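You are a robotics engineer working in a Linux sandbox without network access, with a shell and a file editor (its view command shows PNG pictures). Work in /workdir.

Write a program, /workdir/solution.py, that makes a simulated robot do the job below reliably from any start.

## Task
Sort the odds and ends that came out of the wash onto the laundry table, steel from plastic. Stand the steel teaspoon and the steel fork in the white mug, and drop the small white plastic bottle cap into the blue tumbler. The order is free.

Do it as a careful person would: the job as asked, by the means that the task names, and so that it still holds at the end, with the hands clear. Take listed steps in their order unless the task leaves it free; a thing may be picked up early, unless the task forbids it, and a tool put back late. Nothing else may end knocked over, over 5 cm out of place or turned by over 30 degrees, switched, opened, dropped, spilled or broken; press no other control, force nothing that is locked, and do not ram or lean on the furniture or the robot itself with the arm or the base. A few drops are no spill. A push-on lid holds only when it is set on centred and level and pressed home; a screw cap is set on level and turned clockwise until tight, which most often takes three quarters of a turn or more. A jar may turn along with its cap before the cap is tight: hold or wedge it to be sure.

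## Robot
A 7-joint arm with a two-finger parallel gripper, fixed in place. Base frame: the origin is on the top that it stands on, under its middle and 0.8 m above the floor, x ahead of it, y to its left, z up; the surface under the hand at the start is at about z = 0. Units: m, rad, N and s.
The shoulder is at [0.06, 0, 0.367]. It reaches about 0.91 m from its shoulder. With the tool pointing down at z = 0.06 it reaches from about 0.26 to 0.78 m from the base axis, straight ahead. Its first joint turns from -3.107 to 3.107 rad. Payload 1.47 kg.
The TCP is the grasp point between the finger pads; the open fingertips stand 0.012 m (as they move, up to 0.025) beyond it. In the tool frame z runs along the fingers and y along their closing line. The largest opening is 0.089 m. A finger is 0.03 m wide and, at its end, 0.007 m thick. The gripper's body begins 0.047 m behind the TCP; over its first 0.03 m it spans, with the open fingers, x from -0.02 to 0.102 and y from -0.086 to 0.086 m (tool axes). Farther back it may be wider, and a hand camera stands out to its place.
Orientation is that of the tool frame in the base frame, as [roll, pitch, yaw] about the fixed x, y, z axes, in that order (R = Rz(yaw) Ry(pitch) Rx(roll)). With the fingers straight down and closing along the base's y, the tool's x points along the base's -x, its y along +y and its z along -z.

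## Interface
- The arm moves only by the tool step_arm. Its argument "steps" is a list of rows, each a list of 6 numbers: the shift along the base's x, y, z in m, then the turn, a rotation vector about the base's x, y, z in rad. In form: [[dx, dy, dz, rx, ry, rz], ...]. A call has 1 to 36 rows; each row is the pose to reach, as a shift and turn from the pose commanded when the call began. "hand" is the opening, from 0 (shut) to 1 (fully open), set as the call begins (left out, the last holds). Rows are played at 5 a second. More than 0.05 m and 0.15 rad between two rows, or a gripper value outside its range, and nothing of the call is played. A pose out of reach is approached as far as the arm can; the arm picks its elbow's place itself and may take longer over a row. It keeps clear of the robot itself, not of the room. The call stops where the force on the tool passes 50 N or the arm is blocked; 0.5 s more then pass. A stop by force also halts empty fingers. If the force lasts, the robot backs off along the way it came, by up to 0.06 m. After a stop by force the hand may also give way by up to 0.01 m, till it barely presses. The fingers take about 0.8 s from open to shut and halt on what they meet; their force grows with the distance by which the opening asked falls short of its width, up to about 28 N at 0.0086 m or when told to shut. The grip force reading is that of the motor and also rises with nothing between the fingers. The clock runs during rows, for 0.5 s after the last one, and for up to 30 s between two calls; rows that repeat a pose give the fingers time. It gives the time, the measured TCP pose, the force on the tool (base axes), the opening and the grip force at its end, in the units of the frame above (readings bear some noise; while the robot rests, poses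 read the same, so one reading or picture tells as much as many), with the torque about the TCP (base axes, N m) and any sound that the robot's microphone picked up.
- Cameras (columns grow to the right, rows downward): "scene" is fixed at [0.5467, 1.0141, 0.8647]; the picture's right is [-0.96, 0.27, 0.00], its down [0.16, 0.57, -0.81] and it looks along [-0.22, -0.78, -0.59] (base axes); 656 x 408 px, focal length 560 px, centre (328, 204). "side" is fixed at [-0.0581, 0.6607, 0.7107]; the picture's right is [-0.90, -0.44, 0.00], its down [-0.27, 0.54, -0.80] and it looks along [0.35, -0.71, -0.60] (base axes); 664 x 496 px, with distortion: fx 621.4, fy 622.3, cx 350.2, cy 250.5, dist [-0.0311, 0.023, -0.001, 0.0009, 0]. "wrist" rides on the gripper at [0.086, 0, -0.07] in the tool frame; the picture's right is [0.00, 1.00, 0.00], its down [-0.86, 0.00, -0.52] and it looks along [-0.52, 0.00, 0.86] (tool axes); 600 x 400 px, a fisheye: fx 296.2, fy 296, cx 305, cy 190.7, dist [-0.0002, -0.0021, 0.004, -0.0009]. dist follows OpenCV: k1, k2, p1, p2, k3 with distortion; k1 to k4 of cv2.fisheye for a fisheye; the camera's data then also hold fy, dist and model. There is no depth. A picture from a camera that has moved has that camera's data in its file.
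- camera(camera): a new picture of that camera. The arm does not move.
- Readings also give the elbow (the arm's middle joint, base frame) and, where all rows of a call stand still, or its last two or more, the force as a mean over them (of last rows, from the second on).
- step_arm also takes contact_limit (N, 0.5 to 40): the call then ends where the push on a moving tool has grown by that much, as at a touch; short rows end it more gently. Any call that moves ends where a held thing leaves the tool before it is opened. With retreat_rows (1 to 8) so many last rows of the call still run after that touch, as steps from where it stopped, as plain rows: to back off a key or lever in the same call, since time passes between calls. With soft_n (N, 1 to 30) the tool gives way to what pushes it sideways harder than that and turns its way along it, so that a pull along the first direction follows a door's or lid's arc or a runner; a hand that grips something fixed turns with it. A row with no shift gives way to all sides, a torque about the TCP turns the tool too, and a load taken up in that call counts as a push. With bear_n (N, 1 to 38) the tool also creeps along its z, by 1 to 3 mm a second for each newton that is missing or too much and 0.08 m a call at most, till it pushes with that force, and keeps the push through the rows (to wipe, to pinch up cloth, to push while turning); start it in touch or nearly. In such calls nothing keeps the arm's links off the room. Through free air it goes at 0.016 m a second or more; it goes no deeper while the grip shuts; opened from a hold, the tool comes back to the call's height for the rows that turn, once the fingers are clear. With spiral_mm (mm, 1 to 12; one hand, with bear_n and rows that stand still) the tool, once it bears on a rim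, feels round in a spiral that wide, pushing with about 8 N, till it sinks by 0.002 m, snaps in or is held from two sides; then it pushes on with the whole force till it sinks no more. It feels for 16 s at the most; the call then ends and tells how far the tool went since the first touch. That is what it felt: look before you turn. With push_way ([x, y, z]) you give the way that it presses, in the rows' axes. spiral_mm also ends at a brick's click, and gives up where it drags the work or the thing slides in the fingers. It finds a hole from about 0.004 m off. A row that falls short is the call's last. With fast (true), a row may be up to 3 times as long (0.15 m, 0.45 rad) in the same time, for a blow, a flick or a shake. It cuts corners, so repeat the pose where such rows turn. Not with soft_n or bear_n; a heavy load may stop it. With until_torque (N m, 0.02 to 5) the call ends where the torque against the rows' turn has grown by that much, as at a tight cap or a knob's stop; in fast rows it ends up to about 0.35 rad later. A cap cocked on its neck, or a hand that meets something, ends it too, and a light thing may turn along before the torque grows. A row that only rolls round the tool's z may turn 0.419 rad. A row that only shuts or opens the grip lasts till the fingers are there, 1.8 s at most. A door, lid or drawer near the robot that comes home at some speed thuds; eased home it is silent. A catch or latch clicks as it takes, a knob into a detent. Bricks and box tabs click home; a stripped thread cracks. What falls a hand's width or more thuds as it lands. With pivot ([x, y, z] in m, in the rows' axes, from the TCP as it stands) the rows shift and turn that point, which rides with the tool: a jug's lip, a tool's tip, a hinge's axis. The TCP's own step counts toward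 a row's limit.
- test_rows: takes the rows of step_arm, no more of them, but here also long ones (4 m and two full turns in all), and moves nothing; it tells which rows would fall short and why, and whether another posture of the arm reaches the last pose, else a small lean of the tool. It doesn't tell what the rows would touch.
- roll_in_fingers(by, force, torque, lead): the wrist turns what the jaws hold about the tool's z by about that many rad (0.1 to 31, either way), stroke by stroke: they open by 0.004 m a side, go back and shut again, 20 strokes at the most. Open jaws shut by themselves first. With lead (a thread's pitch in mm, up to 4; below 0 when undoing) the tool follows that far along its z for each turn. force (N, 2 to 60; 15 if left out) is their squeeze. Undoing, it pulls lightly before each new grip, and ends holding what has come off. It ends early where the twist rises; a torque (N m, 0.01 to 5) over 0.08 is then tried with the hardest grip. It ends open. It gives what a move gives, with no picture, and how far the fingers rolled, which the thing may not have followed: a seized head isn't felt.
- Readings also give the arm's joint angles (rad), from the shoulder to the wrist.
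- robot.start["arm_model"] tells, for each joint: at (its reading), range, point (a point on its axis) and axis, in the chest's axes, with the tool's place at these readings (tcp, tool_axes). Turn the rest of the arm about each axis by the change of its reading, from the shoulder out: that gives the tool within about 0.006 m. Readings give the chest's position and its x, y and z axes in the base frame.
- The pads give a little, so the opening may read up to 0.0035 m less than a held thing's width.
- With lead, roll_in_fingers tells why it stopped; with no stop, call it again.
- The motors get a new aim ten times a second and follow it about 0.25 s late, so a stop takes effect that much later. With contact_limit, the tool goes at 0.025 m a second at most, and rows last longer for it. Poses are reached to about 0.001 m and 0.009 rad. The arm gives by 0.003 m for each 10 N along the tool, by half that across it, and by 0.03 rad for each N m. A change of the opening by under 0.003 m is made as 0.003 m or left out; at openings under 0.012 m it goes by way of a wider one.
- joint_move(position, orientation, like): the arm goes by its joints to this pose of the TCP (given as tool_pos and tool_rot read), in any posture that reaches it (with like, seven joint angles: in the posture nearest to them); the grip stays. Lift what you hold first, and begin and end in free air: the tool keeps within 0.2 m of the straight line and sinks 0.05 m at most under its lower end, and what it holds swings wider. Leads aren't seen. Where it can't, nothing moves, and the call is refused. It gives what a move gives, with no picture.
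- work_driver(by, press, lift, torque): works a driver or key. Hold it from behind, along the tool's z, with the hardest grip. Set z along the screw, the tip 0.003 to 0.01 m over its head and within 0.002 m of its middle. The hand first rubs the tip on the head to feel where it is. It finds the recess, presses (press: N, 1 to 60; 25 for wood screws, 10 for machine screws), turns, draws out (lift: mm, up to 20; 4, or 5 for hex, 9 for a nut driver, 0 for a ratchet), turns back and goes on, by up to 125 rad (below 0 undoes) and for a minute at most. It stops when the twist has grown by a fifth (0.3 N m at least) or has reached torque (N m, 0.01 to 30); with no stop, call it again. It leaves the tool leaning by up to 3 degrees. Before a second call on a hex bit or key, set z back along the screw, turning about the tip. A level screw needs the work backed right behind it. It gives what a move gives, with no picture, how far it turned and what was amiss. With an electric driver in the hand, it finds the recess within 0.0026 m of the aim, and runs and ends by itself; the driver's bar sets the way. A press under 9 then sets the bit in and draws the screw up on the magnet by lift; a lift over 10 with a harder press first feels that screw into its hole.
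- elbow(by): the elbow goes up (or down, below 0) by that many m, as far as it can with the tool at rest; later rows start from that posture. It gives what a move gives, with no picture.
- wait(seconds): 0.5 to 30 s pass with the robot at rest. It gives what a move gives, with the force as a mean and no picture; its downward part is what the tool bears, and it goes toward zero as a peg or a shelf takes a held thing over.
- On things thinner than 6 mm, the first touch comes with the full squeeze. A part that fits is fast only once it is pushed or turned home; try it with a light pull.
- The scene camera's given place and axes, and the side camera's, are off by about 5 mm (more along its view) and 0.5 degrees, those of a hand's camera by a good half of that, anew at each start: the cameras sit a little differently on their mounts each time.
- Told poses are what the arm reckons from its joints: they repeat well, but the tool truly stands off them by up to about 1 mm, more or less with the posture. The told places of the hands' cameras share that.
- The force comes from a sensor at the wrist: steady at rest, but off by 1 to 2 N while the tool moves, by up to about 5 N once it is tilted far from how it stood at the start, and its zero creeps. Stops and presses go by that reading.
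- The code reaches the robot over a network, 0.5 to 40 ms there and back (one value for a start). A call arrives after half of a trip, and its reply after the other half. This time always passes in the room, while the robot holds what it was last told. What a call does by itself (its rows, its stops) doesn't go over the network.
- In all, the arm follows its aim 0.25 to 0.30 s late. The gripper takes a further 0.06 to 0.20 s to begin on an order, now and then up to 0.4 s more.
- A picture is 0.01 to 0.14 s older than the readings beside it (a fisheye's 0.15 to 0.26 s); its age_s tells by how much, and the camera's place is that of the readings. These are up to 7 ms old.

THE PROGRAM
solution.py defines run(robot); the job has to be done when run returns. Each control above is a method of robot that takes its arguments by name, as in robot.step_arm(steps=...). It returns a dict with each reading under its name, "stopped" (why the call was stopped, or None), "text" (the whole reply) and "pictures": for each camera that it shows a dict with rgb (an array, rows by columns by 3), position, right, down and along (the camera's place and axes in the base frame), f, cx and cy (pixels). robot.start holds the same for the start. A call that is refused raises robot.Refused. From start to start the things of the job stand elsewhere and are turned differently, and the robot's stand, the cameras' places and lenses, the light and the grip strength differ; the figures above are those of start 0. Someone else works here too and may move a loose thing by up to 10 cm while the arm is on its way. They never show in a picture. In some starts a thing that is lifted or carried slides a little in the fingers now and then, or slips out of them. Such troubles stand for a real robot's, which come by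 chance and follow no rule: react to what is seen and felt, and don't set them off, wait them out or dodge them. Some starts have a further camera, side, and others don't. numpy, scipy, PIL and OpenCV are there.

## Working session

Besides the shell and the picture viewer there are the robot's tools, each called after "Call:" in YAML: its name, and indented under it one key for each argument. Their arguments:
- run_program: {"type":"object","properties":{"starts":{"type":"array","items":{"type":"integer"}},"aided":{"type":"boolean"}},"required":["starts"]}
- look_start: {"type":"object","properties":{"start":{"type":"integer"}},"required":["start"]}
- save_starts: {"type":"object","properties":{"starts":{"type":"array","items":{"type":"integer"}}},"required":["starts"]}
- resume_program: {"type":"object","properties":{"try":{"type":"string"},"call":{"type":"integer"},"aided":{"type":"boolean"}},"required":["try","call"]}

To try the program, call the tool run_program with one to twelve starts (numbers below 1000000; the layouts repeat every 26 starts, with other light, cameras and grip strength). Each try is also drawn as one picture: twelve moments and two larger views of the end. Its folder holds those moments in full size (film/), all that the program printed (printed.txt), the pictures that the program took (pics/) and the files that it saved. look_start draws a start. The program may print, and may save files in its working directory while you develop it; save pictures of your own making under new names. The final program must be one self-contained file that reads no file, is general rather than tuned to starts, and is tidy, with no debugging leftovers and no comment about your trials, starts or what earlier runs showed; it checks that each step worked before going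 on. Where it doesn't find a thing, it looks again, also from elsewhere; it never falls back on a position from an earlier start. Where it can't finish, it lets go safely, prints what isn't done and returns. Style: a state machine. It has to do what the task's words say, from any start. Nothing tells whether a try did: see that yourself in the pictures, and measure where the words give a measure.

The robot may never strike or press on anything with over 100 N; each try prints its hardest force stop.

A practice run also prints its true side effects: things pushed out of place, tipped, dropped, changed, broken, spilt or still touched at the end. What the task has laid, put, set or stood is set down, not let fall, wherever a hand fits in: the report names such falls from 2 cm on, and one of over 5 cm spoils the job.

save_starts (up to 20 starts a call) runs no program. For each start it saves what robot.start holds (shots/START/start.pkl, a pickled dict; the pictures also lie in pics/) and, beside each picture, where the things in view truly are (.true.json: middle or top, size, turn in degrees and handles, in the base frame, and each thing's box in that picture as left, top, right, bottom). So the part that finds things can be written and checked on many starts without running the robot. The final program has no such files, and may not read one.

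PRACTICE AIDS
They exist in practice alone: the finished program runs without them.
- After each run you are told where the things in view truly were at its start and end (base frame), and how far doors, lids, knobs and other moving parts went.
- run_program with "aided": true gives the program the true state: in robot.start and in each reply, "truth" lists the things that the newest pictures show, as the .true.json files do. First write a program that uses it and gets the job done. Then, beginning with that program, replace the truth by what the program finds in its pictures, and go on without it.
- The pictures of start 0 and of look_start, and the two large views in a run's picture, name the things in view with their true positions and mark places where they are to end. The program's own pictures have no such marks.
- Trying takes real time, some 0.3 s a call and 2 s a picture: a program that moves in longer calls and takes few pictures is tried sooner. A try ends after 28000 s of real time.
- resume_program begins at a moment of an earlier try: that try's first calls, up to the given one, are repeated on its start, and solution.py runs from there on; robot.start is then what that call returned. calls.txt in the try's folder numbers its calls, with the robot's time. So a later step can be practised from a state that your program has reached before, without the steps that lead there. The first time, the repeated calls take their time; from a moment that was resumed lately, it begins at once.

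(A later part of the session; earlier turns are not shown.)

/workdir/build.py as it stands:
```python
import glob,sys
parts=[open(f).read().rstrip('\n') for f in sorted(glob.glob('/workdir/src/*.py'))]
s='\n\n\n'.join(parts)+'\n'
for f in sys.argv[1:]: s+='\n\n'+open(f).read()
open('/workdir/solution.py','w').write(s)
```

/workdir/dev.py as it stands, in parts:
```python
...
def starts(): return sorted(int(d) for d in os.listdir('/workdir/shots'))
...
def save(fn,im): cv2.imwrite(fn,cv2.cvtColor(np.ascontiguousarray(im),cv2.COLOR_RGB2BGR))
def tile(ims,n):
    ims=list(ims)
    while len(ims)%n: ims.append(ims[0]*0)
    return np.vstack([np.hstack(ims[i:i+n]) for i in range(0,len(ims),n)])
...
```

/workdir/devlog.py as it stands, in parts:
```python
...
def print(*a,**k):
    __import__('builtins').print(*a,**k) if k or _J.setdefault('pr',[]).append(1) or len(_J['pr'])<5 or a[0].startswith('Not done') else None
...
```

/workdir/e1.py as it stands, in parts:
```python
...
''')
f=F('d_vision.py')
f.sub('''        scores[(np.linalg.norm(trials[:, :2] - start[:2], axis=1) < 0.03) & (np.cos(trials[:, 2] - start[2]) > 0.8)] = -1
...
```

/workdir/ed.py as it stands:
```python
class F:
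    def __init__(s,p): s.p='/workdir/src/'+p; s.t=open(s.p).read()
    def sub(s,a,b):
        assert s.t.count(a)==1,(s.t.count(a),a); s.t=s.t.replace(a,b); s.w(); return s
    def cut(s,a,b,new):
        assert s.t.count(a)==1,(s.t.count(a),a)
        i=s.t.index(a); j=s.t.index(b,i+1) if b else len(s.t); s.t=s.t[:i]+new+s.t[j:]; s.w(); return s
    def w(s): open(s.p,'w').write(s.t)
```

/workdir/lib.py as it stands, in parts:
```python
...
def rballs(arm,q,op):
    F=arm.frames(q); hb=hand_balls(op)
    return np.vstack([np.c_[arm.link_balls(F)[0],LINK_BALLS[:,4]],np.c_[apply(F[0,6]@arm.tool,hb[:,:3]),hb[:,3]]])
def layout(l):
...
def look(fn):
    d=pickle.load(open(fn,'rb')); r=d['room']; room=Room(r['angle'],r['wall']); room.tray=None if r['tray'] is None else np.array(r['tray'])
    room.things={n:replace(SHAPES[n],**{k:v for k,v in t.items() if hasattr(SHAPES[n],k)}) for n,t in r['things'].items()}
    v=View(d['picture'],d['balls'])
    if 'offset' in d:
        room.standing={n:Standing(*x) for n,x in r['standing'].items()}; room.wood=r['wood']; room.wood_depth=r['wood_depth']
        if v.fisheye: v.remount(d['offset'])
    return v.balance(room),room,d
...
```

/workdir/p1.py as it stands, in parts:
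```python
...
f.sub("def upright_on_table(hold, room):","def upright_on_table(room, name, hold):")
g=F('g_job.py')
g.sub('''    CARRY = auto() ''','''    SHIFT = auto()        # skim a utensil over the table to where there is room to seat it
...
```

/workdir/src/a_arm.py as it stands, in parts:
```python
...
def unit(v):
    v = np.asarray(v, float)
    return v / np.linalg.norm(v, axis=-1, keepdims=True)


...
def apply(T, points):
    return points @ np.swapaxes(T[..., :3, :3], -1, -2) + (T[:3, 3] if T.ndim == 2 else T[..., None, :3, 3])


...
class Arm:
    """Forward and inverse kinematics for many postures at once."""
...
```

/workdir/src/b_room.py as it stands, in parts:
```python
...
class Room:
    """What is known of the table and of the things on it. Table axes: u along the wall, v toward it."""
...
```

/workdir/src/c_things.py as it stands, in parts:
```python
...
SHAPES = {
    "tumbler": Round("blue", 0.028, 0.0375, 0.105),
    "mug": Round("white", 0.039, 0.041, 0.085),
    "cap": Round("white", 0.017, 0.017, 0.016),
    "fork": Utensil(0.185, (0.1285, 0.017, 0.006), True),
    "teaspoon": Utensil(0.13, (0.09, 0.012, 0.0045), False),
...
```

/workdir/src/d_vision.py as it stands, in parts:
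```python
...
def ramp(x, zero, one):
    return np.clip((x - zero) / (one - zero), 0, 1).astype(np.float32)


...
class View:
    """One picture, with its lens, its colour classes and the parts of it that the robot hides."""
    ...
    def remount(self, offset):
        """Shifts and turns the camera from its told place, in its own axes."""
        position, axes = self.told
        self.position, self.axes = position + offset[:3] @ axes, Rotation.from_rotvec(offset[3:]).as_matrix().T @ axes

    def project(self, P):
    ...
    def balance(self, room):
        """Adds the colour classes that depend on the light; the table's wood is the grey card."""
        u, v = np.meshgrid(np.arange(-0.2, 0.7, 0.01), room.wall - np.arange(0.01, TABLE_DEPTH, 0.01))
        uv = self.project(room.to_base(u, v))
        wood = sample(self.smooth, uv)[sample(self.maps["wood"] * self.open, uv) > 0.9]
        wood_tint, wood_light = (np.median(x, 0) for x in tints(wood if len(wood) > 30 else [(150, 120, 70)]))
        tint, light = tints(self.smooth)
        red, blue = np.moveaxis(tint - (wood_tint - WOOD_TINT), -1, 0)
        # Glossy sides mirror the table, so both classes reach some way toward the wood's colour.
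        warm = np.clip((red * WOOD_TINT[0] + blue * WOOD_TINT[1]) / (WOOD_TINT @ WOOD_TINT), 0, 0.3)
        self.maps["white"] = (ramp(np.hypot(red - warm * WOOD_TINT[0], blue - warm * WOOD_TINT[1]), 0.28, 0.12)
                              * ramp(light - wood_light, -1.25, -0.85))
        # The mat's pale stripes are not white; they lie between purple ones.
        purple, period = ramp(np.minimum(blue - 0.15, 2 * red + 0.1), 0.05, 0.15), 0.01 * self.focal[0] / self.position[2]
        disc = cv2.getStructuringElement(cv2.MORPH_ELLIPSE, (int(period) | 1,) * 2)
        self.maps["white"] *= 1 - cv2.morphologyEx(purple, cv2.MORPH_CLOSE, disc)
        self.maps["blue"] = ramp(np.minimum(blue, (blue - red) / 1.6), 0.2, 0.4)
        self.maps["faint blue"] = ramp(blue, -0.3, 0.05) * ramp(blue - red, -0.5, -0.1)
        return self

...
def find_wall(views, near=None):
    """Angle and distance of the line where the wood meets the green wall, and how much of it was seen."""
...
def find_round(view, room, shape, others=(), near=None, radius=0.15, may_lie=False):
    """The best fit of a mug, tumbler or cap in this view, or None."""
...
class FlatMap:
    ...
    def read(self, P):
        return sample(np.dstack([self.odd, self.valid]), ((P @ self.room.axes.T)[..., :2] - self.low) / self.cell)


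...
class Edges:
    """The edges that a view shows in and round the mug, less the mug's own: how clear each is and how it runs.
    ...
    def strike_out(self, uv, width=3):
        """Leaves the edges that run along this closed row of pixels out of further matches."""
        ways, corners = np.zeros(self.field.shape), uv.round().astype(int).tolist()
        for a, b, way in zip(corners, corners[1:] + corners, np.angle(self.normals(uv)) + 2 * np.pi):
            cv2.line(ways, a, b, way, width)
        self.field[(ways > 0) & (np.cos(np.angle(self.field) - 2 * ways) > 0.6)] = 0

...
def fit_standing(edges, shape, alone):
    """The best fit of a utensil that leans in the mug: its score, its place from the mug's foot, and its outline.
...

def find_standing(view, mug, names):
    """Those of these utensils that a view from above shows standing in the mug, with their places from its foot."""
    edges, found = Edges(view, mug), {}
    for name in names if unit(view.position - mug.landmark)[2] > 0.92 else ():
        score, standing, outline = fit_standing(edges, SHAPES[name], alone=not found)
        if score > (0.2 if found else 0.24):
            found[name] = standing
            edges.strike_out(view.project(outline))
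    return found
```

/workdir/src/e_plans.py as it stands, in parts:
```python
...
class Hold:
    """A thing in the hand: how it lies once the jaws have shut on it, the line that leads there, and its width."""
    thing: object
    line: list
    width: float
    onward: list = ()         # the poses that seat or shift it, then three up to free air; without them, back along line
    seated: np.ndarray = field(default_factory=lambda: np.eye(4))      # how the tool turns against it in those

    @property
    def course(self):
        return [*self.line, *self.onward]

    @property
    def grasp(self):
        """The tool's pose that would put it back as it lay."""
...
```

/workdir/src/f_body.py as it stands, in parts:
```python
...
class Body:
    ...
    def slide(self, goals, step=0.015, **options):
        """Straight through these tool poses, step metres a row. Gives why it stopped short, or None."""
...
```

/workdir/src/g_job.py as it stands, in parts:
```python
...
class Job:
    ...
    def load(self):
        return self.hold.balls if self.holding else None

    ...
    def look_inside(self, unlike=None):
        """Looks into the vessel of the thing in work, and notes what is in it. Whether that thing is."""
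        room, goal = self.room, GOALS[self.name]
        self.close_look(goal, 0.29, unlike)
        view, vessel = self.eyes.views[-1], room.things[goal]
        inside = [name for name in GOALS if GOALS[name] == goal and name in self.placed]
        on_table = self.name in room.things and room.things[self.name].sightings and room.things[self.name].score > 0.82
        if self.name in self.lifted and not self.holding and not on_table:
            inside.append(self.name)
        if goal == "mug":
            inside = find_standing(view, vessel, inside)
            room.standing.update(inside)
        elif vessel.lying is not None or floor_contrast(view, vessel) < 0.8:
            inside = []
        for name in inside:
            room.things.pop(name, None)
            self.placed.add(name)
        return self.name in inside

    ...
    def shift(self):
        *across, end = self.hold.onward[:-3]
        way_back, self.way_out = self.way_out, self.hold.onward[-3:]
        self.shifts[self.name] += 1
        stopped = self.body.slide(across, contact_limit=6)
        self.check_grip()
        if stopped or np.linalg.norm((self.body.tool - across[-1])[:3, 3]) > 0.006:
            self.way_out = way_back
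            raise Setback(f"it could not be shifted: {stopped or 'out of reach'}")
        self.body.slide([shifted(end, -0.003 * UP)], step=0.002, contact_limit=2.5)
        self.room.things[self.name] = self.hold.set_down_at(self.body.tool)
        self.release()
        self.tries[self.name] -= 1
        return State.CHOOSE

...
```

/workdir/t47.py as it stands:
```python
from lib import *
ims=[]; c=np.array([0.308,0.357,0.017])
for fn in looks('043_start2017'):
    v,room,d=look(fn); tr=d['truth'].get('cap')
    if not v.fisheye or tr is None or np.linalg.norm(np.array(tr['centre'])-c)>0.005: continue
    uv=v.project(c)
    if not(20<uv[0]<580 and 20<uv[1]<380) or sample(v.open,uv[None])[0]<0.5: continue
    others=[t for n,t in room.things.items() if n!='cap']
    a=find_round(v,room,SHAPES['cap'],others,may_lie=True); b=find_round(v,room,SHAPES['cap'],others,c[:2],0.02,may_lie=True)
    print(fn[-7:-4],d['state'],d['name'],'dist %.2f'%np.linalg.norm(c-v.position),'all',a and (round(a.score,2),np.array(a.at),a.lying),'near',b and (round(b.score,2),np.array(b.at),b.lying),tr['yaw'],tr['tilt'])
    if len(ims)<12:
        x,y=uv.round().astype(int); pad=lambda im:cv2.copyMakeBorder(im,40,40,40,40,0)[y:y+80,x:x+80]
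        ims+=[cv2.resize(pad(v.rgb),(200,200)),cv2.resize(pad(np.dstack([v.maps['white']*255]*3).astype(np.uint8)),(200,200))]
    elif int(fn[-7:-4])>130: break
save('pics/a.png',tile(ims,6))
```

```bash
cd /workdir; cat > e.py <<'E'
from ed import F
f=F('d_vision.py')
f.cut("        purple, period = ramp(","        self.maps[\"blue\"]","""        disc = cv2.getStructuringElement(cv2.MORPH_ELLIPSE, (int(0.01 * self.focal[0] / self.position[2]) | 1,) * 2)
        self.maps["white"] *= 1 - cv2.morphologyEx(ramp(red + blue, 0.03, 0.12), cv2.MORPH_CLOSE, disc)
""")
E
python e.py; OMP_NUM_THREADS=1 python t47.py | sed 's/np.float64//g; s/array//g' | cut -c1-130 | head -14
cat > t49.py <<'E'
# old vs new white map: cap and mug scores in start pictures and wrist looks
from lib import *
import glob
from multiprocessing import Pool
src=open('old/src_046/d_vision.py').read(); ns=dict(globals()); exec(src,ns); OV=ns['View']
def sc(v,room,n,t):
    f=find_round(v,room,SHAPES[n],[x for k,x in room.things.items() if k!=n and x.is_vessel and n=='cap'],t.at,0.03); return f.score if f else 0
def one(fn):
    v,room,d=look(fn); o=OV(d['picture'],d['balls']); 
    if o.fisheye: o.remount(d['offset'])
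    o.balance(room); return [(n,v.fisheye,sc(o,room,n,t),sc(v,room,n,t),fn[5:]) for n,t in room.things.items() if n in('mug','cap') and t.lying is None]
def two(s):
    st,_=load(s); arm=Arm(st); b=rballs(arm,st['joint angles'],0.089); V={n:View(p,b) for n,p in st['pictures'].items()}; room=Room(*find_wall(V.values())[:2]); room.things=layout(s%26); out=[]
    for c,v in V.items():
        o=OV(st['pictures'][c],b).balance(room); v.balance(room)
        out+=[(n,v.fisheye,sc(o,room,n,t),sc(v,room,n,t),f'{s} {c}') for n,t in room.things.items() if n in('mug','cap')]
    return out
if __name__=='__main__':
    with Pool(2) as p: R=sum(p.map(one,sorted(glob.glob('runs/04[36]_*/look_*.pkl'))[::4]),[])+sum(p.map(two,starts()),[])
    for n,thr in (('mug',0.58),('cap',0.8)):
        for fe in (True,False):
            r=[x for x in R if x[0]==n and x[1]==fe]; a=np.array([x[2:4] for x in r]); 
            print(n,'wrist' if fe else 'fixed',len(r),'pass old',(a[:,0]>thr).sum(),'new',(a[:,1]>thr).sum(),'worst',[(round(x[2],2),round(x[3],2),x[4]) for x in sorted((x for x in r if x[2]>thr),key=lambda x:x[3]-x[2])[:4]])
E
OMP_NUM_THREADS=1 python t49.py
```

```text
038 verify cap dist 0.35 all (0.84, ([0.31 , 0.357]), (0.7651975511965976)) near (0.84, ([0.31 , 0.357]), (0.7651975511965976)) -4
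044 verify cap dist 0.34 all (0.85, ([0.309, 0.357]), (0.7591975511965976)) near (0.85, ([0.309, 0.357]), (0.7545987755982989)) -4
054 search cap dist 0.39 all (0.77, ([0.309, 0.357]), (0.5955987755982988)) near (0.74, ([0.308, 0.357]), (0.8251975511965977)) -4
057 aim cap dist 0.35 all (0.86, ([0.308, 0.357]), (0.7801975511965976)) near (0.86, ([0.308, 0.357]), (0.7801975511965976)) -46.0
082 search cap dist 0.39 all (0.75, ([0.309, 0.358]), (3.7041914291880915)) near (0.74, ([0.312, 0.365]), None) -46.0 90
085 aim cap dist 0.35 all (0.84, ([0.309, 0.357]), (0.7635987755982989)) near (0.84, ([0.309, 0.357]), (0.7635987755982989)) -46.0
013 approach teaspoon dist 0.38 all (0.66, ([0.31 , 0.358]), (0.8791975511965976)) near (0.66, ([0.31 , 0.358]), (0.87919755119659
027 verify teaspoon dist 0.48 all (0.81, ([0.309, 0.357]), (3.9051914291880916)) near (0.81, ([0.309, 0.357]), (0.7561975511965976
103 search cap dist 0.43 all (0.81, ([0.308, 0.357]), (3.8451914291880915)) near (0.8, ([0.308, 0.358]), (0.6615987755982988)) -46
030 search cap dist 0.45 all (0.88, ([0.522, 0.079]), (2.1063951023931953)) near (0.6, ([0.309, 0.358]), (3.7341914291880918)) -46
039 search cap dist 0.38 all (0.76, ([0.308, 0.357]), (3.867790204786391)) near (0.76, ([0.308, 0.357]), (3.867790204786391)) -46.
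057 search cap dist 0.45 all (0.78, ([0.623, 0.149]), None) near (0.81, ([0.309, 0.357]), (0.7725987755982987)) -46.0 90
079 search cap dist 0.34 all (0.86, ([0.309, 0.357]), (3.8571914291880915)) near (0.86, ([0.309, 0.357]), (3.8571914291880915)) -4
093 verify cap dist 0.35 all (0.84, ([0.309, 0.357]), (3.935191429188092)) near (0.84, ([0.309, 0.357]), (0.7935987755982987)) -46
mug wrist 196 pass old 114 new 115 worst [(0.78, 0.78, '043_start2003/look_052.pkl'), (0.86, 0.86, '043_start2003/look_074.pkl'), (0.78, 0.78, '043_start2003/look_123.pkl'), (0.84, 0.84, '043_start2003/look_167.pkl')]
mug fixed 218 pass old 205 new 206 worst [(0.89, 0.89, '0 side'), (0.89, 0.89, '0 scene'), (1.0, 1.0, '38 side'), (0.91, 0.91, '043_start2003/look_038.pkl')]
cap wrist 85 pass old 58 new 58 worst [(0.98, 0.98, '49 wrist'), (1.0, 1.0, '043_start2003/look_006.pkl'), (1.0, 1.0, '043_start2003/look_023.pkl'), (1.0, 1.0, '043_start2011/look_017.pkl')]
cap fixed 139 pass old 134 new 134 worst [(0.96, 0.92, '23 side'), (0.98, 0.98, '37 side'), (0.88, 0.88, '1010 side'), (0.89, 0.89, '22 side')]
```

View /workdir/pics/a.png

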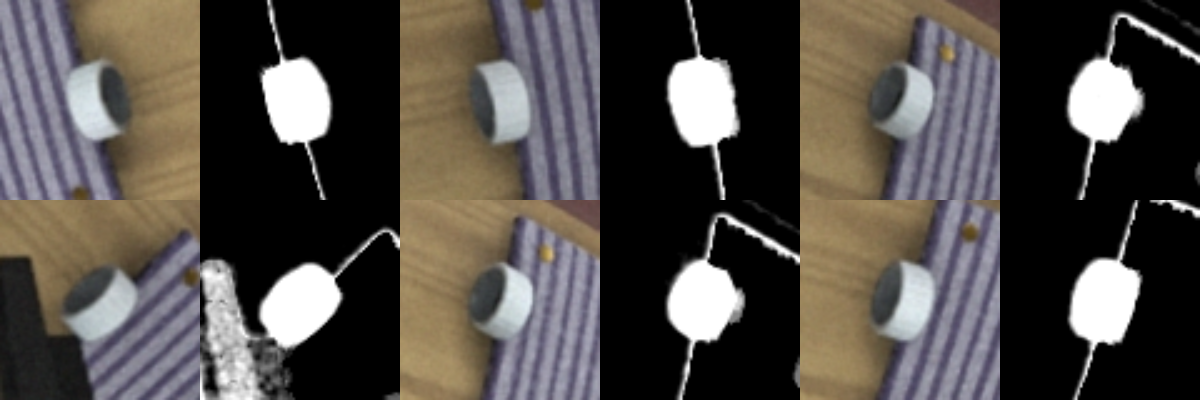

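```bash
cd /workdir; cat > e.py <<'E'
from ed import F
f=F('d_vision.py')
f.cut("def find_standing(",None,'''def find_standing(view, mug, names, expected):
    """Those of these utensils that a view from above shows standing in the mug, with their places from its foot.

    One that is not expected there has to show more clearly."""
    edges, found = Edges(view, mug), {}
    for name in names if unit(view.position - mug.landmark)[2] > 0.92 else ():
        score, standing, outline = fit_standing(edges, SHAPES[name], alone=not found)
        if score > (0.32 if name not in expected else 0.2 if found else 0.24):
            found[name] = standing
            edges.strike_out(view.project(outline))
    return found
''')
f=F('g_job.py')
f.sub("find_standing(view, vessel, inside)","find_standing(view, vessel, inside, room.standing)")
E
python e.py; cat probe2.py; sed -n 30,40p runs/043_start2017/calls.txt; awk 'length>120{print FILENAME": "FNR}' src/*.py; python build.py devlog.py
```

```text
def run(robot):
    job=Job(robot); job.placed=set(LIFTED); job.start_pictures={}
    for c in ('scene','side','wrist'):
        try: job.start_pictures[c]=job.body.picture(c)
        except Setback: pass
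    job.run()
LIFTED=('cap','fork')
MAX_TRIES=4
30 53.6 s step_arm
31 55.0 s joint_move
32 57.0 s joint_move
33 58.3 s joint_move
34 59.3 s joint_move
35 61.9 s joint_move
36 63.4 s joint_move
37 64.4 s wait
38 64.4 s camera
39 68.3 s joint_move
40 70.2 s joint_move
src/e_plans.py: 17
```

Call:
run_program:
  starts: [2020,2021,2022,2024,2025,2027]
  aided: true

```text
start 2020: the program ran to its end; ended at 402 s after 255 calls; force stops 0; side effects: none; picture: runs/047_start2020/film.png
truly, at the start (base frame, m): teaspoon middle [0.359, 0.111, 0.002], turned 68.0 degrees; mug top [0.491, -0.076, 0.004], turned -121.0 degrees; fork middle [0.239, 0.035, 0.002], turned -13.0 degrees; bottle cap middle [0.342, -0.076, 0.008], turned 96.0 degrees; plastic tumbler middle [0.227, 0.326, 0.053], turned -170.0 degrees; clothes peg middle [0.229, -0.223, 0.009], turned -131.0 degrees; peg jaw middle [0.222, -0.217, 0.009], turned to -0.0 degrees (shut 0.0, open 18.0); peg jaw middle [0.207, -0.201, 0.009], turned to -0.0 degrees (shut 0.0, open 18.0); clothes peg middle [0.244, -0.239, 0.009], turned 49.0 degrees; clothes peg middle [0.2, -0.195, 0.009], turned 48.0 degrees; peg jaw middle [0.251, -0.245, 0.009], turned to -0.0 degrees (shut 0.0, open 18.0); peg jaw middle [0.185, -0.179, 0.009], turned to -0.0 degrees (shut 0.0, open 18.0); clothes peg middle [0.266, -0.26, 0.009], turned 42.0 degrees; clothes peg middle [0.178, -0.173, 0.009], turned 48.0 degrees; peg jaw middle [0.272, -0.267, 0.009], turned to -0.0 degrees (shut 0.0, open 18.0); clothes peg middle [0.163, -0.157, 0.009], turned -132.0 degrees
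truly, at the end (base frame, m): teaspoon middle [0.501, -0.076, 0.059], turned 179.0 degrees; mug top [0.491, -0.07, 0.004], turned -120.0 degrees; fork middle [0.519, -0.061, 0.079], turned -150.0 degrees; plastic tumbler middle [0.226, 0.325, 0.053], turned -170.0 degrees; enamel mug middle [0.484, -0.083, 0.043], turned -120.0 degrees; peg jaw middle [0.157, -0.151, 0.009], turned to -0.0 degrees (shut 0.0, open 18.0); clothes peg middle [0.163, -0.157, 0.009], turned -132.0 degrees; clothes peg middle [0.178, -0.173, 0.009], turned 48.0 degrees; peg jaw middle [0.185, -0.179, 0.009], turned to -0.0 degrees (shut 0.0, open 18.0); clothes peg middle [0.2, -0.195, 0.009], turned 48.0 degrees; peg jaw middle [0.207, -0.201, 0.009], turned to -0.0 degrees (shut 0.0, open 18.0)
truly, parts that move: peg jaw turns from 0 (shut) to 18 (open) degrees: -0 at the start, -0 to -0 on the way, -0 at the end; peg jaw turns from 0 (shut) to 18 (open) degrees: -0 at the start, -0 to -0 on the way, -0 at the end; peg jaw turns from 0 (shut) to 18 (open) degrees: -0 at the start, -0 to -0 on the way, -0 at the end; peg jaw turns from 0 (shut) to 18 (open) degrees: -0 at the start, -0 to -0 on the way, -0 at the end; peg jaw turns from 0 (shut) to 18 (open) degrees: -0 at the start, -0 to -0 on the way, -0 at the end; peg jaw turns from 0 (shut) to 18 (open) degrees: -0 at the start, -0 to -0 on the way, -0 at the end; peg jaw turns from 0 (shut) to 18 (open) degrees: -0 at the start, -0 to -0 on the way, -0 at the end; peg jaw turns from 0 (shut) to 18 (open) degrees: -0 at the start, -0 to -0 on the way, -0 at the end
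cap, grasp: the jaws shut to 0.0279 m, not to 0.0340 m
fork, deliver: it got stuck on its way into the mug
The cap is in the tumbler.
The fork is in the mug.

start 2021: the program ran to its end; ended at 342 s after 208 calls; force stops 0; side effects: none; picture: runs/047_start2021/film.png
truly, at the start (base frame, m): teaspoon middle [0.001, -0.346, 0.002], turned 43.0 degrees; mug top [0.096, -0.616, 0.004], turned 134.0 degrees; fork middle [0.149, -0.391, 0.002], turned 116.0 degrees; bottle cap middle [0.019, -0.182, 0.008], turned -151.0 degrees; plastic tumbler middle [0.229, -0.117, 0.053], turned -41.0 degrees
truly, at the end (base frame, m): teaspoon middle [0.102, -0.614, 0.065], turned 30.0 degrees; mug top [0.096, -0.616, 0.004], turned 134.0 degrees; fork middle [0.098, -0.643, 0.077], turned 94.0 degrees; plastic tumbler middle [0.229, -0.117, 0.053], turned -41.0 degrees; enamel mug middle [0.086, -0.605, 0.043], turned 134.0 degrees; peg jaw middle [-0.151, -0.157, 0.009], turned to -0.0 degrees (shut 0.0, open 18.0); clothes peg middle [-0.157, -0.163, 0.009], turned 138.0 degrees; clothes peg middle [-0.173, -0.178, 0.009], turned -42.0 degrees; peg jaw middle [-0.179, -0.185, 0.009], turned to -0.0 degrees (shut 0.0, open 18.0); clothes peg middle [-0.195, -0.2, 0.009], turned -42.0 degrees; peg jaw middle [-0.201, -0.207, 0.009], turned to -0.0 degrees (shut 0.0, open 18.0)
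truly, parts that move: peg jaw turns from 0 (shut) to 18 (open) degrees: -0 at the start, -0 to -0 on the way, -0 at the end; peg jaw turns from 0 (shut) to 18 (open) degrees: -0 at the start, -0 to -0 on the way, -0 at the end; peg jaw turns from 0 (shut) to 18 (open) degrees: -0 at the start, -0 to -0 on the way, -0 at the end; peg jaw turns from 0 (shut) to 18 (open) degrees: -0 at the start, -0 to -0 on the way, -0 at the end; peg jaw turns from 0 (shut) to 18 (open) degrees: -0 at the start, -0 to -0 on the way, -0 at the end; peg jaw turns from 0 (shut) to 18 (open) degrees: -0 at the start, -0 to -0 on the way, -0 at the end; peg jaw turns from 0 (shut) to 18 (open) degrees: -0 at the start, -0 to -0 on the way, -0 at the end; peg jaw turns from 0 (shut) to 18 (open) degrees: -0 at the start, -0 to -0 on the way, -0 at the end
cap, grasp: the jaws shut to 0.0280 m, not to 0.0340 m
The cap is in the tumbler.
The fork is in the mug.
The teaspoon is in the mug.

start 2022: the program ran to its end; ended at 370 s after 227 calls; force stops 0; side effects: none; picture: runs/047_start2022/film.png
truly, at the start (base frame, m): teaspoon middle [0.242, 0.121, 0.002], turned 49.0 degrees; fork middle [0.13, 0.331, 0.002], turned -107.0 degrees; bottle cap middle [0.31, 0.239, 0.008], turned 137.0 degrees; plastic tumbler middle [0.019, 0.351, 0.053], turned 179.0 degrees
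truly, at the end (base frame, m): teaspoon middle [0.372, 0.375, 0.06], turned 118.0 degrees; fork middle [0.391, 0.36, 0.08], turned 149.0 degrees; bottle cap middle [0.019, 0.352, 0.012], turned -172.0 degrees; plastic tumbler middle [0.019, 0.351, 0.053], turned 179.0 degrees; enamel mug middle [0.355, 0.384, 0.043], turned 163.0 degrees; clothes peg middle [0.227, -0.046, 0.009], turned -87.0 degrees; peg jaw middle [0.218, -0.046, 0.009], turned to -0.0 degrees (shut 0.0, open 18.0); clothes peg middle [0.248, -0.046, 0.009], turned 93.0 degrees; peg jaw middle [0.257, -0.046, 0.009], turned to -0.0 degrees (shut 0.0, open 18.0); clothes peg middle [0.279, -0.046, 0.009], turned 93.0 degrees; peg jaw middle [0.288, -0.046, 0.009], turned to -0.0 degrees (shut 0.0, open 18.0); peg jaw middle [0.311, -0.046, 0.009], turned to -0.0 degrees (shut 0.0, open 18.0); clothes peg middle [0.32, -0.046, 0.009], turned -86.0 degrees; clothes peg middle [0.341, -0.046, 0.009], turned 94.0 degrees; peg jaw middle [0.35, -0.046, 0.009], turned to -0.0 degrees (shut 0.0, open 18.0); clothes peg middle [0.372, -0.046, 0.009], turned 87.0 degrees
truly, parts that move: peg jaw turns from 0 (shut) to 18 (open) degrees: -0 at the start, -0 to -0 on the way, -0 at the end; peg jaw turns from 0 (shut) to 18 (open) degrees: -0 at the start, -0 to -0 on the way, -0 at the end; peg jaw turns from 0 (shut) to 18 (open) degrees: -0 at the start, -0 to -0 on the way, -0 at the end; peg jaw turns from 0 (shut) to 18 (open) degrees: -0 at the start, -0 to -0 on the way, -0 at the end; peg jaw turns from 0 (shut) to 18 (open) degrees: -0 at the start, -0 to -0 on the way, -0 at the end; peg jaw turns from 0 (shut) to 18 (open) degrees: -0 at the start, -0 to -0 on the way, -0 at the end; peg jaw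 turns from 0 (shut) to 18 (open) degrees: -0 at the start, -0 to -0 on the way, -0 at the end; peg jaw turns from 0 (shut) to 18 (open) degrees: -0 at the start, -0 to -0 on the way, -0 at the end
fork, grasp: it has been moved
The cap is in the tumbler.
The fork is in the mug.
The teaspoon is in the mug.

start 2024: the program ran to its end; ended at 425 s after 264 calls; force stops 0; side effects: none; picture: runs/047_start2024/film.png
truly, at the start (base frame, m): teaspoon middle [0.318, -0.123, 0.002], turned 131.0 degrees; mug top [0.535, 0.037, 0.004], turned -104.0 degrees; fork middle [0.322, 0.045, 0.002], turned 140.0 degrees; bottle cap middle [0.231, -0.118, 0.008], turned -160.0 degrees; plastic tumbler middle [0.407, 0.091, 0.053], turned -112.0 degrees; enamel mug middle [0.531, 0.022, 0.043], turned -104.0 degrees
truly, at the end (base frame, m): teaspoon middle [0.539, 0.038, 0.063], turned 136.0 degrees; fork middle [0.539, 0.01, 0.078], turned 86.0 degrees; bottle cap middle [0.407, 0.09, 0.012], turned -110.0 degrees; plastic tumbler middle [0.407, 0.091, 0.053], turned -112.0 degrees; enamel mug middle [0.531, 0.022, 0.043], turned -104.0 degrees; clothes peg middle [0.128, -0.193, 0.009], turned -132.0 degrees; clothes peg middle [0.143, -0.208, 0.009], turned 48.0 degrees; peg jaw middle [0.15, -0.214, 0.009], turned to -0.0 degrees (shut 0.0, open 18.0); peg jaw middle [0.121, -0.187, 0.009], turned to -0.0 degrees (shut 0.0, open 18.0); clothes peg middle [0.165, -0.23, 0.009], turned 48.0 degrees; peg jaw middle [0.171, -0.236, 0.009], turned to -0.0 degrees (shut 0.0, open 18.0); peg jaw middle [0.187, -0.253, 0.009], turned to -0.0 degrees (shut 0.0, open 18.0); clothes peg middle [0.194, -0.258, 0.009], turned -131.0 degrees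; clothes peg middle [0.208, -0.274, 0.009], turned 49.0 degrees; peg jaw middle [0.215, -0.28, 0.009], turned to -0.0 degrees (shut 0.0, open 18.0); clothes peg middle [0.231, -0.296, 0.009], turned 42.0 degrees
truly, parts that move: peg jaw turns from 0 (shut) to 18 (open) degrees: -0 at the start, -0 to -0 on the way, -0 at the end; peg jaw turns from 0 (shut) to 18 (open) degrees: -0 at the start, -0 to -0 on the way, -0 at the end; peg jaw turns from 0 (shut) to 18 (open) degrees: -0 at the start, -0 to -0 on the way, -0 at the end; peg jaw turns from 0 (shut) to 18 (open) degrees: -0 at the start, -0 to -0 on the way, -0 at the end; peg jaw turns from 0 (shut) to 18 (open) degrees: -0 at the start, -0 to -0 on the way, -0 at the end; peg jaw turns from 0 (shut) to 18 (open) degrees: -0 at the start, -0 to -0 on the way, -0 at the end; peg jaw turns from 0 (shut) to 18 (open) degrees: -0 at the start, -0 to -0 on the way, -0 at the end
fork, shift: it could not be shifted: stopped in row 1: the force on the tool changed by as much as was asked; the commanded pose now lies on the row's line, as far along as the tool got
fork, set_down: it slipped out of the fingers
fork, shift: it slipped out of the fingers
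teaspoon, shift: it could not be shifted: stopped in row 1: the force on the tool changed by as much as was asked; the commanded pose now lies on the row's line, as far along as the tool got

start 2025: the program ran to its end; ended at 379 s after 227 calls; force stops 0; side effects: none; picture: runs/047_start2025/film.png
truly, at the start (base frame, m): teaspoon middle [0.092, -0.195, 0.002], turned -118.0 degrees; mug top [0.482, -0.354, 0.004], turned 153.0 degrees; fork middle [0.296, -0.222, 0.002], turned 51.0 degrees; bottle cap middle [0.046, -0.312, 0.008], turned -22.0 degrees; plastic tumbler middle [0.256, 0.062, 0.053], turned 125.0 degrees; enamel mug middle [0.469, -0.347, 0.043], turned 153.0 degrees
truly, at the end (base frame, m): teaspoon middle [0.483, -0.359, 0.06], turned 120.0 degrees; fork middle [0.506, -0.371, 0.079], turned 158.0 degrees; bottle cap middle [0.257, 0.068, 0.012], turned 18.0 degrees; plastic tumbler middle [0.256, 0.062, 0.053], turned 125.0 degrees; enamel mug middle [0.469, -0.347, 0.043], turned 153.0 degrees; peg jaw middle [-0.046, -0.207, 0.009], turned to -0.0 degrees (shut 0.0, open 18.0); clothes peg middle [-0.046, -0.198, 0.009], turned 3.0 degrees; clothes peg middle [-0.046, -0.177, 0.009], turned -177.0 degrees; clothes peg middle [-0.046, -0.229, 0.009], turned 3.0 degrees; peg jaw middle [-0.046, -0.238, 0.009], turned to -0.0 degrees (shut 0.0, open 18.0); peg jaw middle [-0.046, -0.168, 0.009], turned to -0.0 degrees (shut 0.0, open 18.0); peg jaw middle [-0.046, -0.261, 0.009], turned to -0.0 degrees (shut 0.0, open 18.0); clothes peg middle [-0.046, -0.27, 0.009], turned -176.0 degrees; clothes peg middle [-0.046, -0.291, 0.009], turned 4.0 degrees; peg jaw middle [-0.046, -0.3, 0.009], turned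 to -0.0 degrees (shut 0.0, open 18.0)
truly, parts that move: peg jaw turns from 0 (shut) to 18 (open) degrees: -0 at the start, -0 to -0 on the way, -0 at the end; peg jaw turns from 0 (shut) to 18 (open) degrees: -0 at the start, -0 to -0 on the way, -0 at the end; peg jaw turns from 0 (shut) to 18 (open) degrees: -0 at the start, -0 to -0 on the way, -0 at the end; peg jaw turns from 0 (shut) to 18 (open) degrees: -0 at the start, -0 to -0 on the way, -0 at the end; peg jaw turns from 0 (shut) to 18 (open) degrees: -0 at the start, -0 to -0 on the way, -0 at the end; peg jaw turns from 0 (shut) to 18 (open) degrees: -0 at the start, -0 to -0 on the way, -0 at the end; peg jaw turns from 0 (shut) to 18 (open) degrees: -0 at the start, -0 to -0 on the way, -0 at the end; peg jaw turns from 0 (shut) to 18 (open) degrees: -0 at the start, -0 to -0 on the way, -0 at the end
cap, grasp: the jaws shut to 0.0281 m, not to 0.0340 m
The cap is in the tumbler.
The fork is in the mug.
The teaspoon is in the mug.

start 2027: the program ran to its end; ended at 349 s after 214 calls; force stops 0; side effects: none; picture: runs/047_start2027/film.png
truly, at the start (base frame, m): teaspoon middle [0.201, -0.011, 0.002], turned -127.0 degrees; mug top [0.429, 0.078, 0.004], turned 57.0 degrees; fork middle [0.241, 0.073, 0.002], turned -41.0 degrees; bottle cap middle [0.366, -0.165, 0.008], turned -136.0 degrees; plastic tumbler middle [0.174, 0.277, 0.053], turned 60.0 degrees; enamel mug middle [0.437, 0.091, 0.043], turned 57.0 degrees
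truly, at the end (base frame, m): teaspoon middle [0.433, 0.08, 0.064], turned 32.0 degrees; mug top [0.429, 0.078, 0.004], turned 56.0 degrees; fork middle [0.428, 0.051, 0.078], turned 92.0 degrees; plastic tumbler middle [0.175, 0.277, 0.053], turned 60.0 degrees; enamel mug middle [0.437, 0.091, 0.043], turned 56.0 degrees; clothes peg middle [0.128, -0.193, 0.009], turned -132.0 degrees; clothes peg middle [0.143, -0.208, 0.009], turned 48.0 degrees; peg jaw middle [0.15, -0.214, 0.009], turned to -0.0 degrees (shut 0.0, open 18.0); peg jaw middle [0.121, -0.187, 0.009], turned to -0.0 degrees (shut 0.0, open 18.0); clothes peg middle [0.165, -0.23, 0.009], turned 48.0 degrees; peg jaw middle [0.171, -0.236, 0.009], turned to -0.0 degrees (shut 0.0, open 18.0); peg jaw middle [0.187, -0.253, 0.009], turned to -0.0 degrees (shut 0.0, open 18.0); clothes peg middle [0.194, -0.259, 0.009], turned -131.0 degrees; clothes peg middle [0.208, -0.274, 0.009], turned 49.0 degrees; peg jaw middle [0.215, -0.28, 0.009], turned to -0.0 degrees (shut 0.0, open 18.0); clothes peg middle [0.231, -0.296, 0.009], turned 42.0 degrees
truly, parts that move: peg jaw turns from 0 (shut) to 18 (open) degrees: -0 at the start, -0 to -0 on the way, -0 at the end; peg jaw turns from 0 (shut) to 18 (open) degrees: -0 at the start, -0 to -0 on the way, -0 at the end; peg jaw turns from 0 (shut) to 18 (open) degrees: -0 at the start, -0 to -0 on the way, -0 at the end; peg jaw turns from 0 (shut) to 18 (open) degrees: -0 at the start, -0 to -0 on the way, -0 at the end; peg jaw turns from 0 (shut) to 18 (open) degrees: -0 at the start, -0 to -0 on the way, -0 at the end; peg jaw turns from 0 (shut) to 18 (open) degrees: -0 at the start, -0 to -0 on the way, -0 at the end; peg jaw turns from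 0 (shut) to 18 (open) degrees: -0 at the start, -0 to -0 on the way, -0 at the end; peg jaw turns from 0 (shut) to 18 (open) degrees: -0 at the start, -0 to -0 on the way, -0 at the end
The cap is in the tumbler.
The fork is in the mug.
The teaspoon is in the mug.
```

```bash
cd /workdir; grep -n -B12 -A3 "SETBACK fork deliver" runs/047_start2020/log.txt | grep -v "camera" | cut -c1-200; grep -c SETBACK runs/047_start2020/log.txt; echo; grep -B7 -A1 "could not be shifted" runs/047_start2024/log.txt | grep -v "camera" | cut -c1-170; grep -h "standing spoon" runs/047*/log.txt | cut -c1-70
```

```text
164-  127 joint_move  cl= t=212.7 p=[0.3187 0.1052 0.1572] f=[ 1.9 -0.1  0.7] m=[ 0.15  0.25 -0.16] w=0.0141 g=24.7 dq=0.01   off=[-10.3  -0.   25.1]
165-  128 joint_move  cl= t=213.9 p=[0.3612 0.0553 0.1744] f=[1.8 0.4 0.7] m=[ 0.09  0.19 -0.18] w=0.0141 g=24.9 dq=0.01   off=[-10.  -0.  25.]
166-  129 joint_move  cl= t=215.2 p=[0.3963 0.0007 0.205 ] f=[1.9 0.  1.2] m=[ 0.2   0.16 -0.23] w=0.0141 g=25.1 dq=0.00   off=[-12.2   1.1  28.2]
167-  130 joint_move  cl= t=216.5 p=[ 0.422  -0.0538  0.2486] f=[1.4 0.2 1. ] m=[ 0.18  0.09 -0.18] w=0.0141 g=25.1 dq=0.01   off=[-11.2   1.4  28.2]
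168-  131 joint_move  cl= t=217.7 p=[ 0.4366 -0.1037  0.3052] f=[ 2.2 -0.1  1.2] m=[ 0.24  0.1  -0.3 ] w=0.0141 g=24.5 dq=0.02   off=[-8.6  0.9 28.5]
169-  132 joint_move  cl= t=218.7 p=[ 0.4902 -0.0635  0.2739] f=[ 2.3 -0.1  0.9] m=[ 0.21  0.15 -0.32] w=0.0141 g=24.3 dq=0.02   off=[-8.4  0.9 28.9] SLID
173-STATE deliver fork [550s]
174-   MOVED mug [0.483, -0.089, 0.043] -> [0.484, -0.083, 0.043] -121.0 0
175-  139 step_arm  cl=3.5 t=224.5 p=[ 0.4899 -0.0643  0.2429] f=[1.8 0.  0.8] m=[ 0.19  0.12 -0.25] w=0.0141 g=25.0  TOUCH  off=[-12.3   0.8  32.8] SLID
176:SETBACK fork deliver it got stuck on its way into the mug
177-STATE recover fork [558s]
178-  140 step_arm  cl= t=225.7 p=[ 0.4906 -0.0628  0.2748] f=[ 2.5 -0.4  0.8] m=[ 0.22  0.15 -0.33] w=0.0141 g=25.4    off=[-12.    0.2  32.9]
179-STATE set_down fork [562s]
2

  64 step_arm  cl= t=99.6 p=[0.3106 0.0551 0.0246] f=[-0.6 -0.1  0.4] m=[ 0.03 -0.08  0.01] w=0.0333 g=0.2   
  65 step_arm  cl= t=101.0 p=[0.3106 0.0551 0.0246] f=[-0.9 -0.3  3.7] m=[ 0.04 -0.01  0.01] w=0.0333 g=0.0   
   NOTE lies True
  68 step_arm 0.0 cl= t=103.5 p=[0.3106 0.0554 0.025 ] f=[-0.3 -1.1  3.4] m=[-0.13 -0.13  0.  ] w=0.014 g=24.0   
STATE shift fork [265s]
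  69 step_arm  cl=6 t=104.2 p=[0.3108 0.055  0.025 ] f=[ 0.2 -0.4  0.3] m=[ 0.04 -0.01  0.  ] w=0.014 g=24.2  TOUCH  off=[ 0.9 -0.3  0.2]
SETBACK fork shift it could not be shifted: stopped in row 1: the force on the tool changed by as much as was asked; the commanded pose now lies on the row's line, as far
STATE recover fork [268s]
--
  193 step_arm  cl= t=314.7 p=[ 0.3146 -0.1201  0.0247] f=[-1.1 -0.3  0.4] m=[ 0.07 -0.18  0.02] w=0.0333 g=0.2   
  194 step_arm  cl= t=316.0 p=[ 0.3146 -0.1201  0.0247] f=[-1.7 -0.3  3. ] m=[ 0.1  -0.21  0.04] w=0.0333 g=0.1   
   NOTE lies True
  197 step_arm 0.0 cl= t=318.3 p=[ 0.3151 -0.1202  0.025 ] f=[ 0.2 -0.7  4.4] m=[ 0.29 -0.01 -0.01] w=0.0101 g=24.3   
STATE shift teaspoon [817s]
  198 step_arm  cl=6 t=319.0 p=[ 0.3145 -0.1201  0.025 ] f=[-1.1 -0.7 -0.2] m=[ 0.11 -0.16  0.01] w=0.0101 g=23.9  TOUCH  off=[-1.   1.3 -0.8]
SETBACK teaspoon shift it could not be shifted: stopped in row 1: the force on the tool changed by as much as was asked; the commanded pose now lies on the row's line, as
STATE recover teaspoon [820s]
   NOTE standing spoon 0.33 lean 15 true lean 37 z 0.059 d=[6.1544 9.9
   NOTE standing spoon 0.29 lean 22 true lean 22 z 0.065 d=[ 1.1655 -0
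   NOTE standing spoon 0.36 lean 34 true lean 34 z 0.06 d=[-0.3792 -0.
   NOTE standing spoon 0.40 lean 29 true lean 29 z 0.063 d=[-1.0072  1
   NOTE standing spoon 0.28 lean 28 true lean 33 z 0.06 d=[-0.7818  3.
   NOTE standing spoon 0.21 lean 27 true lean 25 z 0.064 d=[ 0.7018 -1
```

```bash
cd /workdir; sed -n '/HOLD.*shift=False/,$p' runs/047_start2020/log.txt | grep -v "camera\|OBS" | head -24 | cut -c1-190; ls runs/047_start2020/look_1[23]*; cat > t50.py <<'E'
from lib import *
import sys
ims=[]
for a in sys.argv[1:]:
    run,n=a.split(':'); v,room,d=look(f'runs/{run}/look_{n}.pkl'); im=v.rgb.copy()
    if d['spine'] is not None:
        for p in v.project(apply(d['tool'],np.linspace(*d['spine'],6))): cv2.circle(im,tuple(p.round().astype(int).tolist()),2,(255,0,0),-1)
    ims.append(cv2.resize(im,(600,400)))
save('pics/a.png',tile(ims,2))
E
grep -A1 "STATE carry" runs/047_start2020/log.txt | head -3; grep "camera" runs/047_start2020/log.txt | awk '$1>130 && $1<140 {print $1,$3}'
```

```text
   HOLD pitch 0B w=0.0170 shift=False spine=[-0.0352  0.      0.011   0.1449  0.      0.0533]
STATE grasp fork [467s]
  118 step_arm  cl=3.5 t=195.7 p=[0.2756 0.1328 0.0315] f=[-0.1 -0.6  0.4] m=[ 0.1  -0.01  0.01] w=0.0329 g=0.0   
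  119 step_arm  cl=2.5 t=197.1 p=[0.2747 0.1325 0.0265] f=[ 0.4 -0.4  0.2] m=[ 0.06  0.07 -0.01] w=0.0329 g=0.1   
  120 step_arm  cl= t=198.5 p=[0.2745 0.1326 0.0256] f=[ 0.  -0.6  0. ] m=[0.1  0.01 0.  ] w=0.0329 g=0.0   
  121 step_arm  cl= t=199.8 p=[0.2747 0.1325 0.0246] f=[ 0.2 -0.2  0.5] m=[ 0.09 -0.01  0.01] w=0.0333 g=0.2   
  122 step_arm  cl= t=201.2 p=[0.2748 0.1325 0.0245] f=[ 0.1 -0.3  4.8] m=[ 0.07 -0.01 -0.01] w=0.0329 g=0.1   
   NOTE lies True
  125 step_arm 0.0 cl= t=203.6 p=[0.2734 0.1324 0.0253] f=[-2.4 -0.3  8.8] m=[ 0.1   0.04 -0.02] w=0.0141 g=24.8   
STATE seat fork [494s]
  126 step_arm  cl= t=210.6 p=[0.2702 0.1472 0.1493] f=[ 1.5 -0.1  0. ] m=[ 0.07  0.22 -0.1 ] w=0.0141 g=25.5    off=[-10.1  -0.2  25.2] SLID
STATE carry fork [514s]
   ROUTE careful 2 dq=2.8 0.2s
  127 joint_move  cl= t=212.7 p=[0.3187 0.1052 0.1572] f=[ 1.9 -0.1  0.7] m=[ 0.15  0.25 -0.16] w=0.0141 g=24.7 dq=0.01   off=[-10.3  -0.   25.1]
  128 joint_move  cl= t=213.9 p=[0.3612 0.0553 0.1744] f=[1.8 0.4 0.7] m=[ 0.09  0.19 -0.18] w=0.0141 g=24.9 dq=0.01   off=[-10.  -0.  25.]
  129 joint_move  cl= t=215.2 p=[0.3963 0.0007 0.205 ] f=[1.9 0.  1.2] m=[ 0.2   0.16 -0.23] w=0.0141 g=25.1 dq=0.00   off=[-12.2   1.1  28.2]
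  130 joint_move  cl= t=216.5 p=[ 0.422  -0.0538  0.2486] f=[1.4 0.2 1. ] m=[ 0.18  0.09 -0.18] w=0.0141 g=25.1 dq=0.01   off=[-11.2   1.4  28.2]
  131 joint_move  cl= t=217.7 p=[ 0.4366 -0.1037  0.3052] f=[ 2.2 -0.1  1.2] m=[ 0.24  0.1  -0.3 ] w=0.0141 g=24.5 dq=0.02   off=[-8.6  0.9 28.5]
  132 joint_move  cl= t=218.7 p=[ 0.4902 -0.0635  0.2739] f=[ 2.3 -0.1  0.9] m=[ 0.21  0.15 -0.32] w=0.0141 g=24.3 dq=0.02   off=[-8.4  0.9 28.9] SLID
STATE deliver fork [550s]
   MOVED mug [0.483, -0.089, 0.043] -> [0.484, -0.083, 0.043] -121.0 0
  139 step_arm  cl=3.5 t=224.5 p=[ 0.4899 -0.0643  0.2429] f=[1.8 0.  0.8] m=[ 0.19  0.12 -0.25] w=0.0141 g=25.0  TOUCH  off=[-12.3   0.8  32.8] SLID
SETBACK fork deliver it got stuck on its way into the mug
STATE recover fork [558s]
runs/047_start2020/look_124.pkl
runs/047_start2020/look_134.pkl
runs/047_start2020/look_136.pkl
runs/047_start2020/look_138.pkl
STATE carry cap [208s]
   ROUTE careful None dq=2.3 0.8s
--
134 scene
136 wrist
138 side
```

```bash
cd /workdir; cat > e.py <<'E'
from ed import F
f=F('g_job.py')
f.sub("""        stopped = self.body.slide(across, contact_limit=6)
""","""        stopped = self.body.slide(across[:1]) or self.body.slide(across[1:], contact_limit=6)
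""")
f=F('e_plans.py')
f.sub("""    onward: list = ()         # the poses that seat or shift it, then three up to free air; without them, back along line
""","""    onward: list = ()         # the poses, if any, that seat or shift it, and then three up to free air
""")
E
python e.py; python build.py devlog.py; python t50.py 047_start2020:134 047_start2020:136 047_start2020:138
```

```text
(no output)
```

View /workdir/pics/a.png

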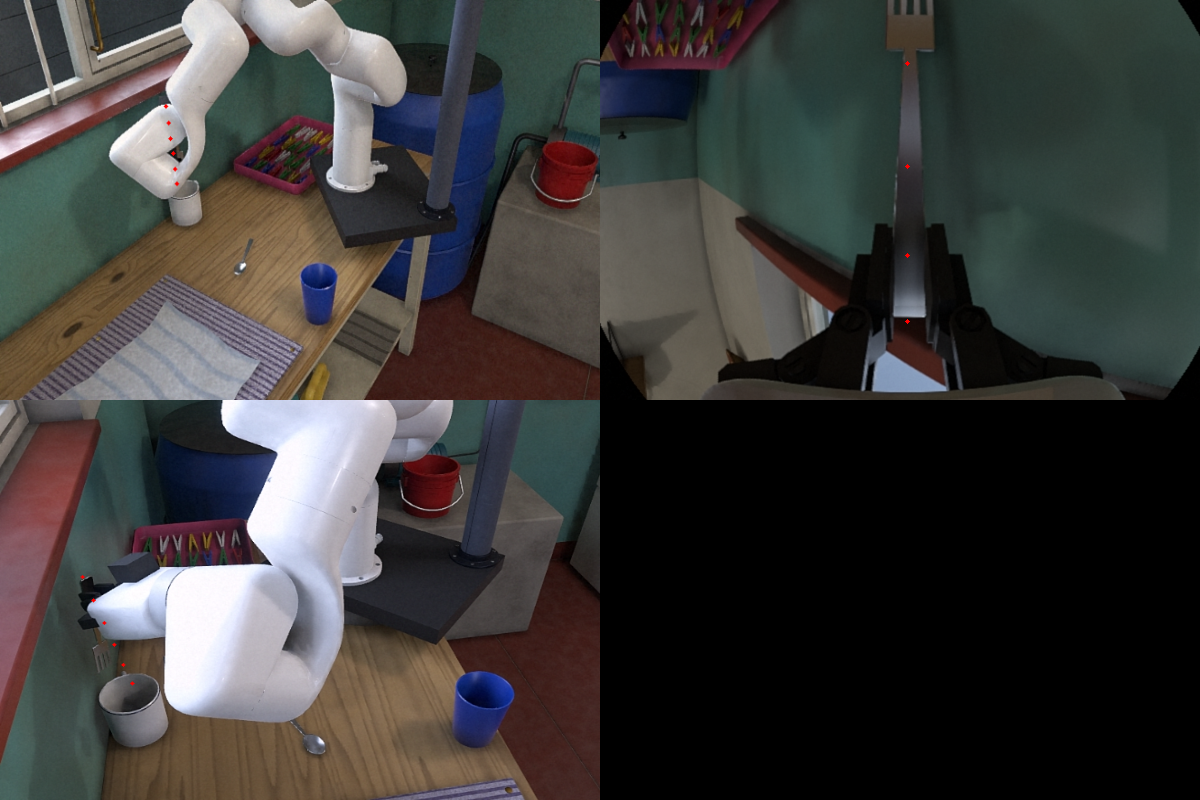

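```bash
cd /workdir; cat > t51.py <<'E'
from lib import *
import glob,sys
R=[]
for fn in sorted(glob.glob('runs/04[4-9]_*/look_*.pkl')+glob.glob('runs/05*/look_*.pkl')):
    d=pickle.load(open(fn,'rb'))
    if d['camera']=='wrist' and d['spine'] is not None and d['name'] in('fork','teaspoon') and d['state']=='carry': R.append((d['name'],'A' if d['spine'][1][0]<0 else 'B',fn))
if __name__=='__main__':
  print(Counter(r[:2] for r in R)); ims=[]
  for key in (('fork','A'),('teaspoon','A'),('fork','B'),('teaspoon','B')):
    for r in [r for r in R if r[:2]==key][:4 if key[1]=='A' else 2]:
        v,room,d=look(r[2]); im=v.rgb.copy()
        for p in v.project(apply(d['tool'],np.linspace(*d['spine'],6))): cv2.circle(im,tuple(p.round().astype(int).tolist()),2,(255,0,0),-1)
        ims.append(im[:,200:410])
  save('pics/a.png',tile(ims,6))
E
python t51.py
```

```text
Counter({('fork', 'A'): 10, ('teaspoon', 'A'): 10, ('fork', 'B'): 4, ('teaspoon', 'B'): 3})
```

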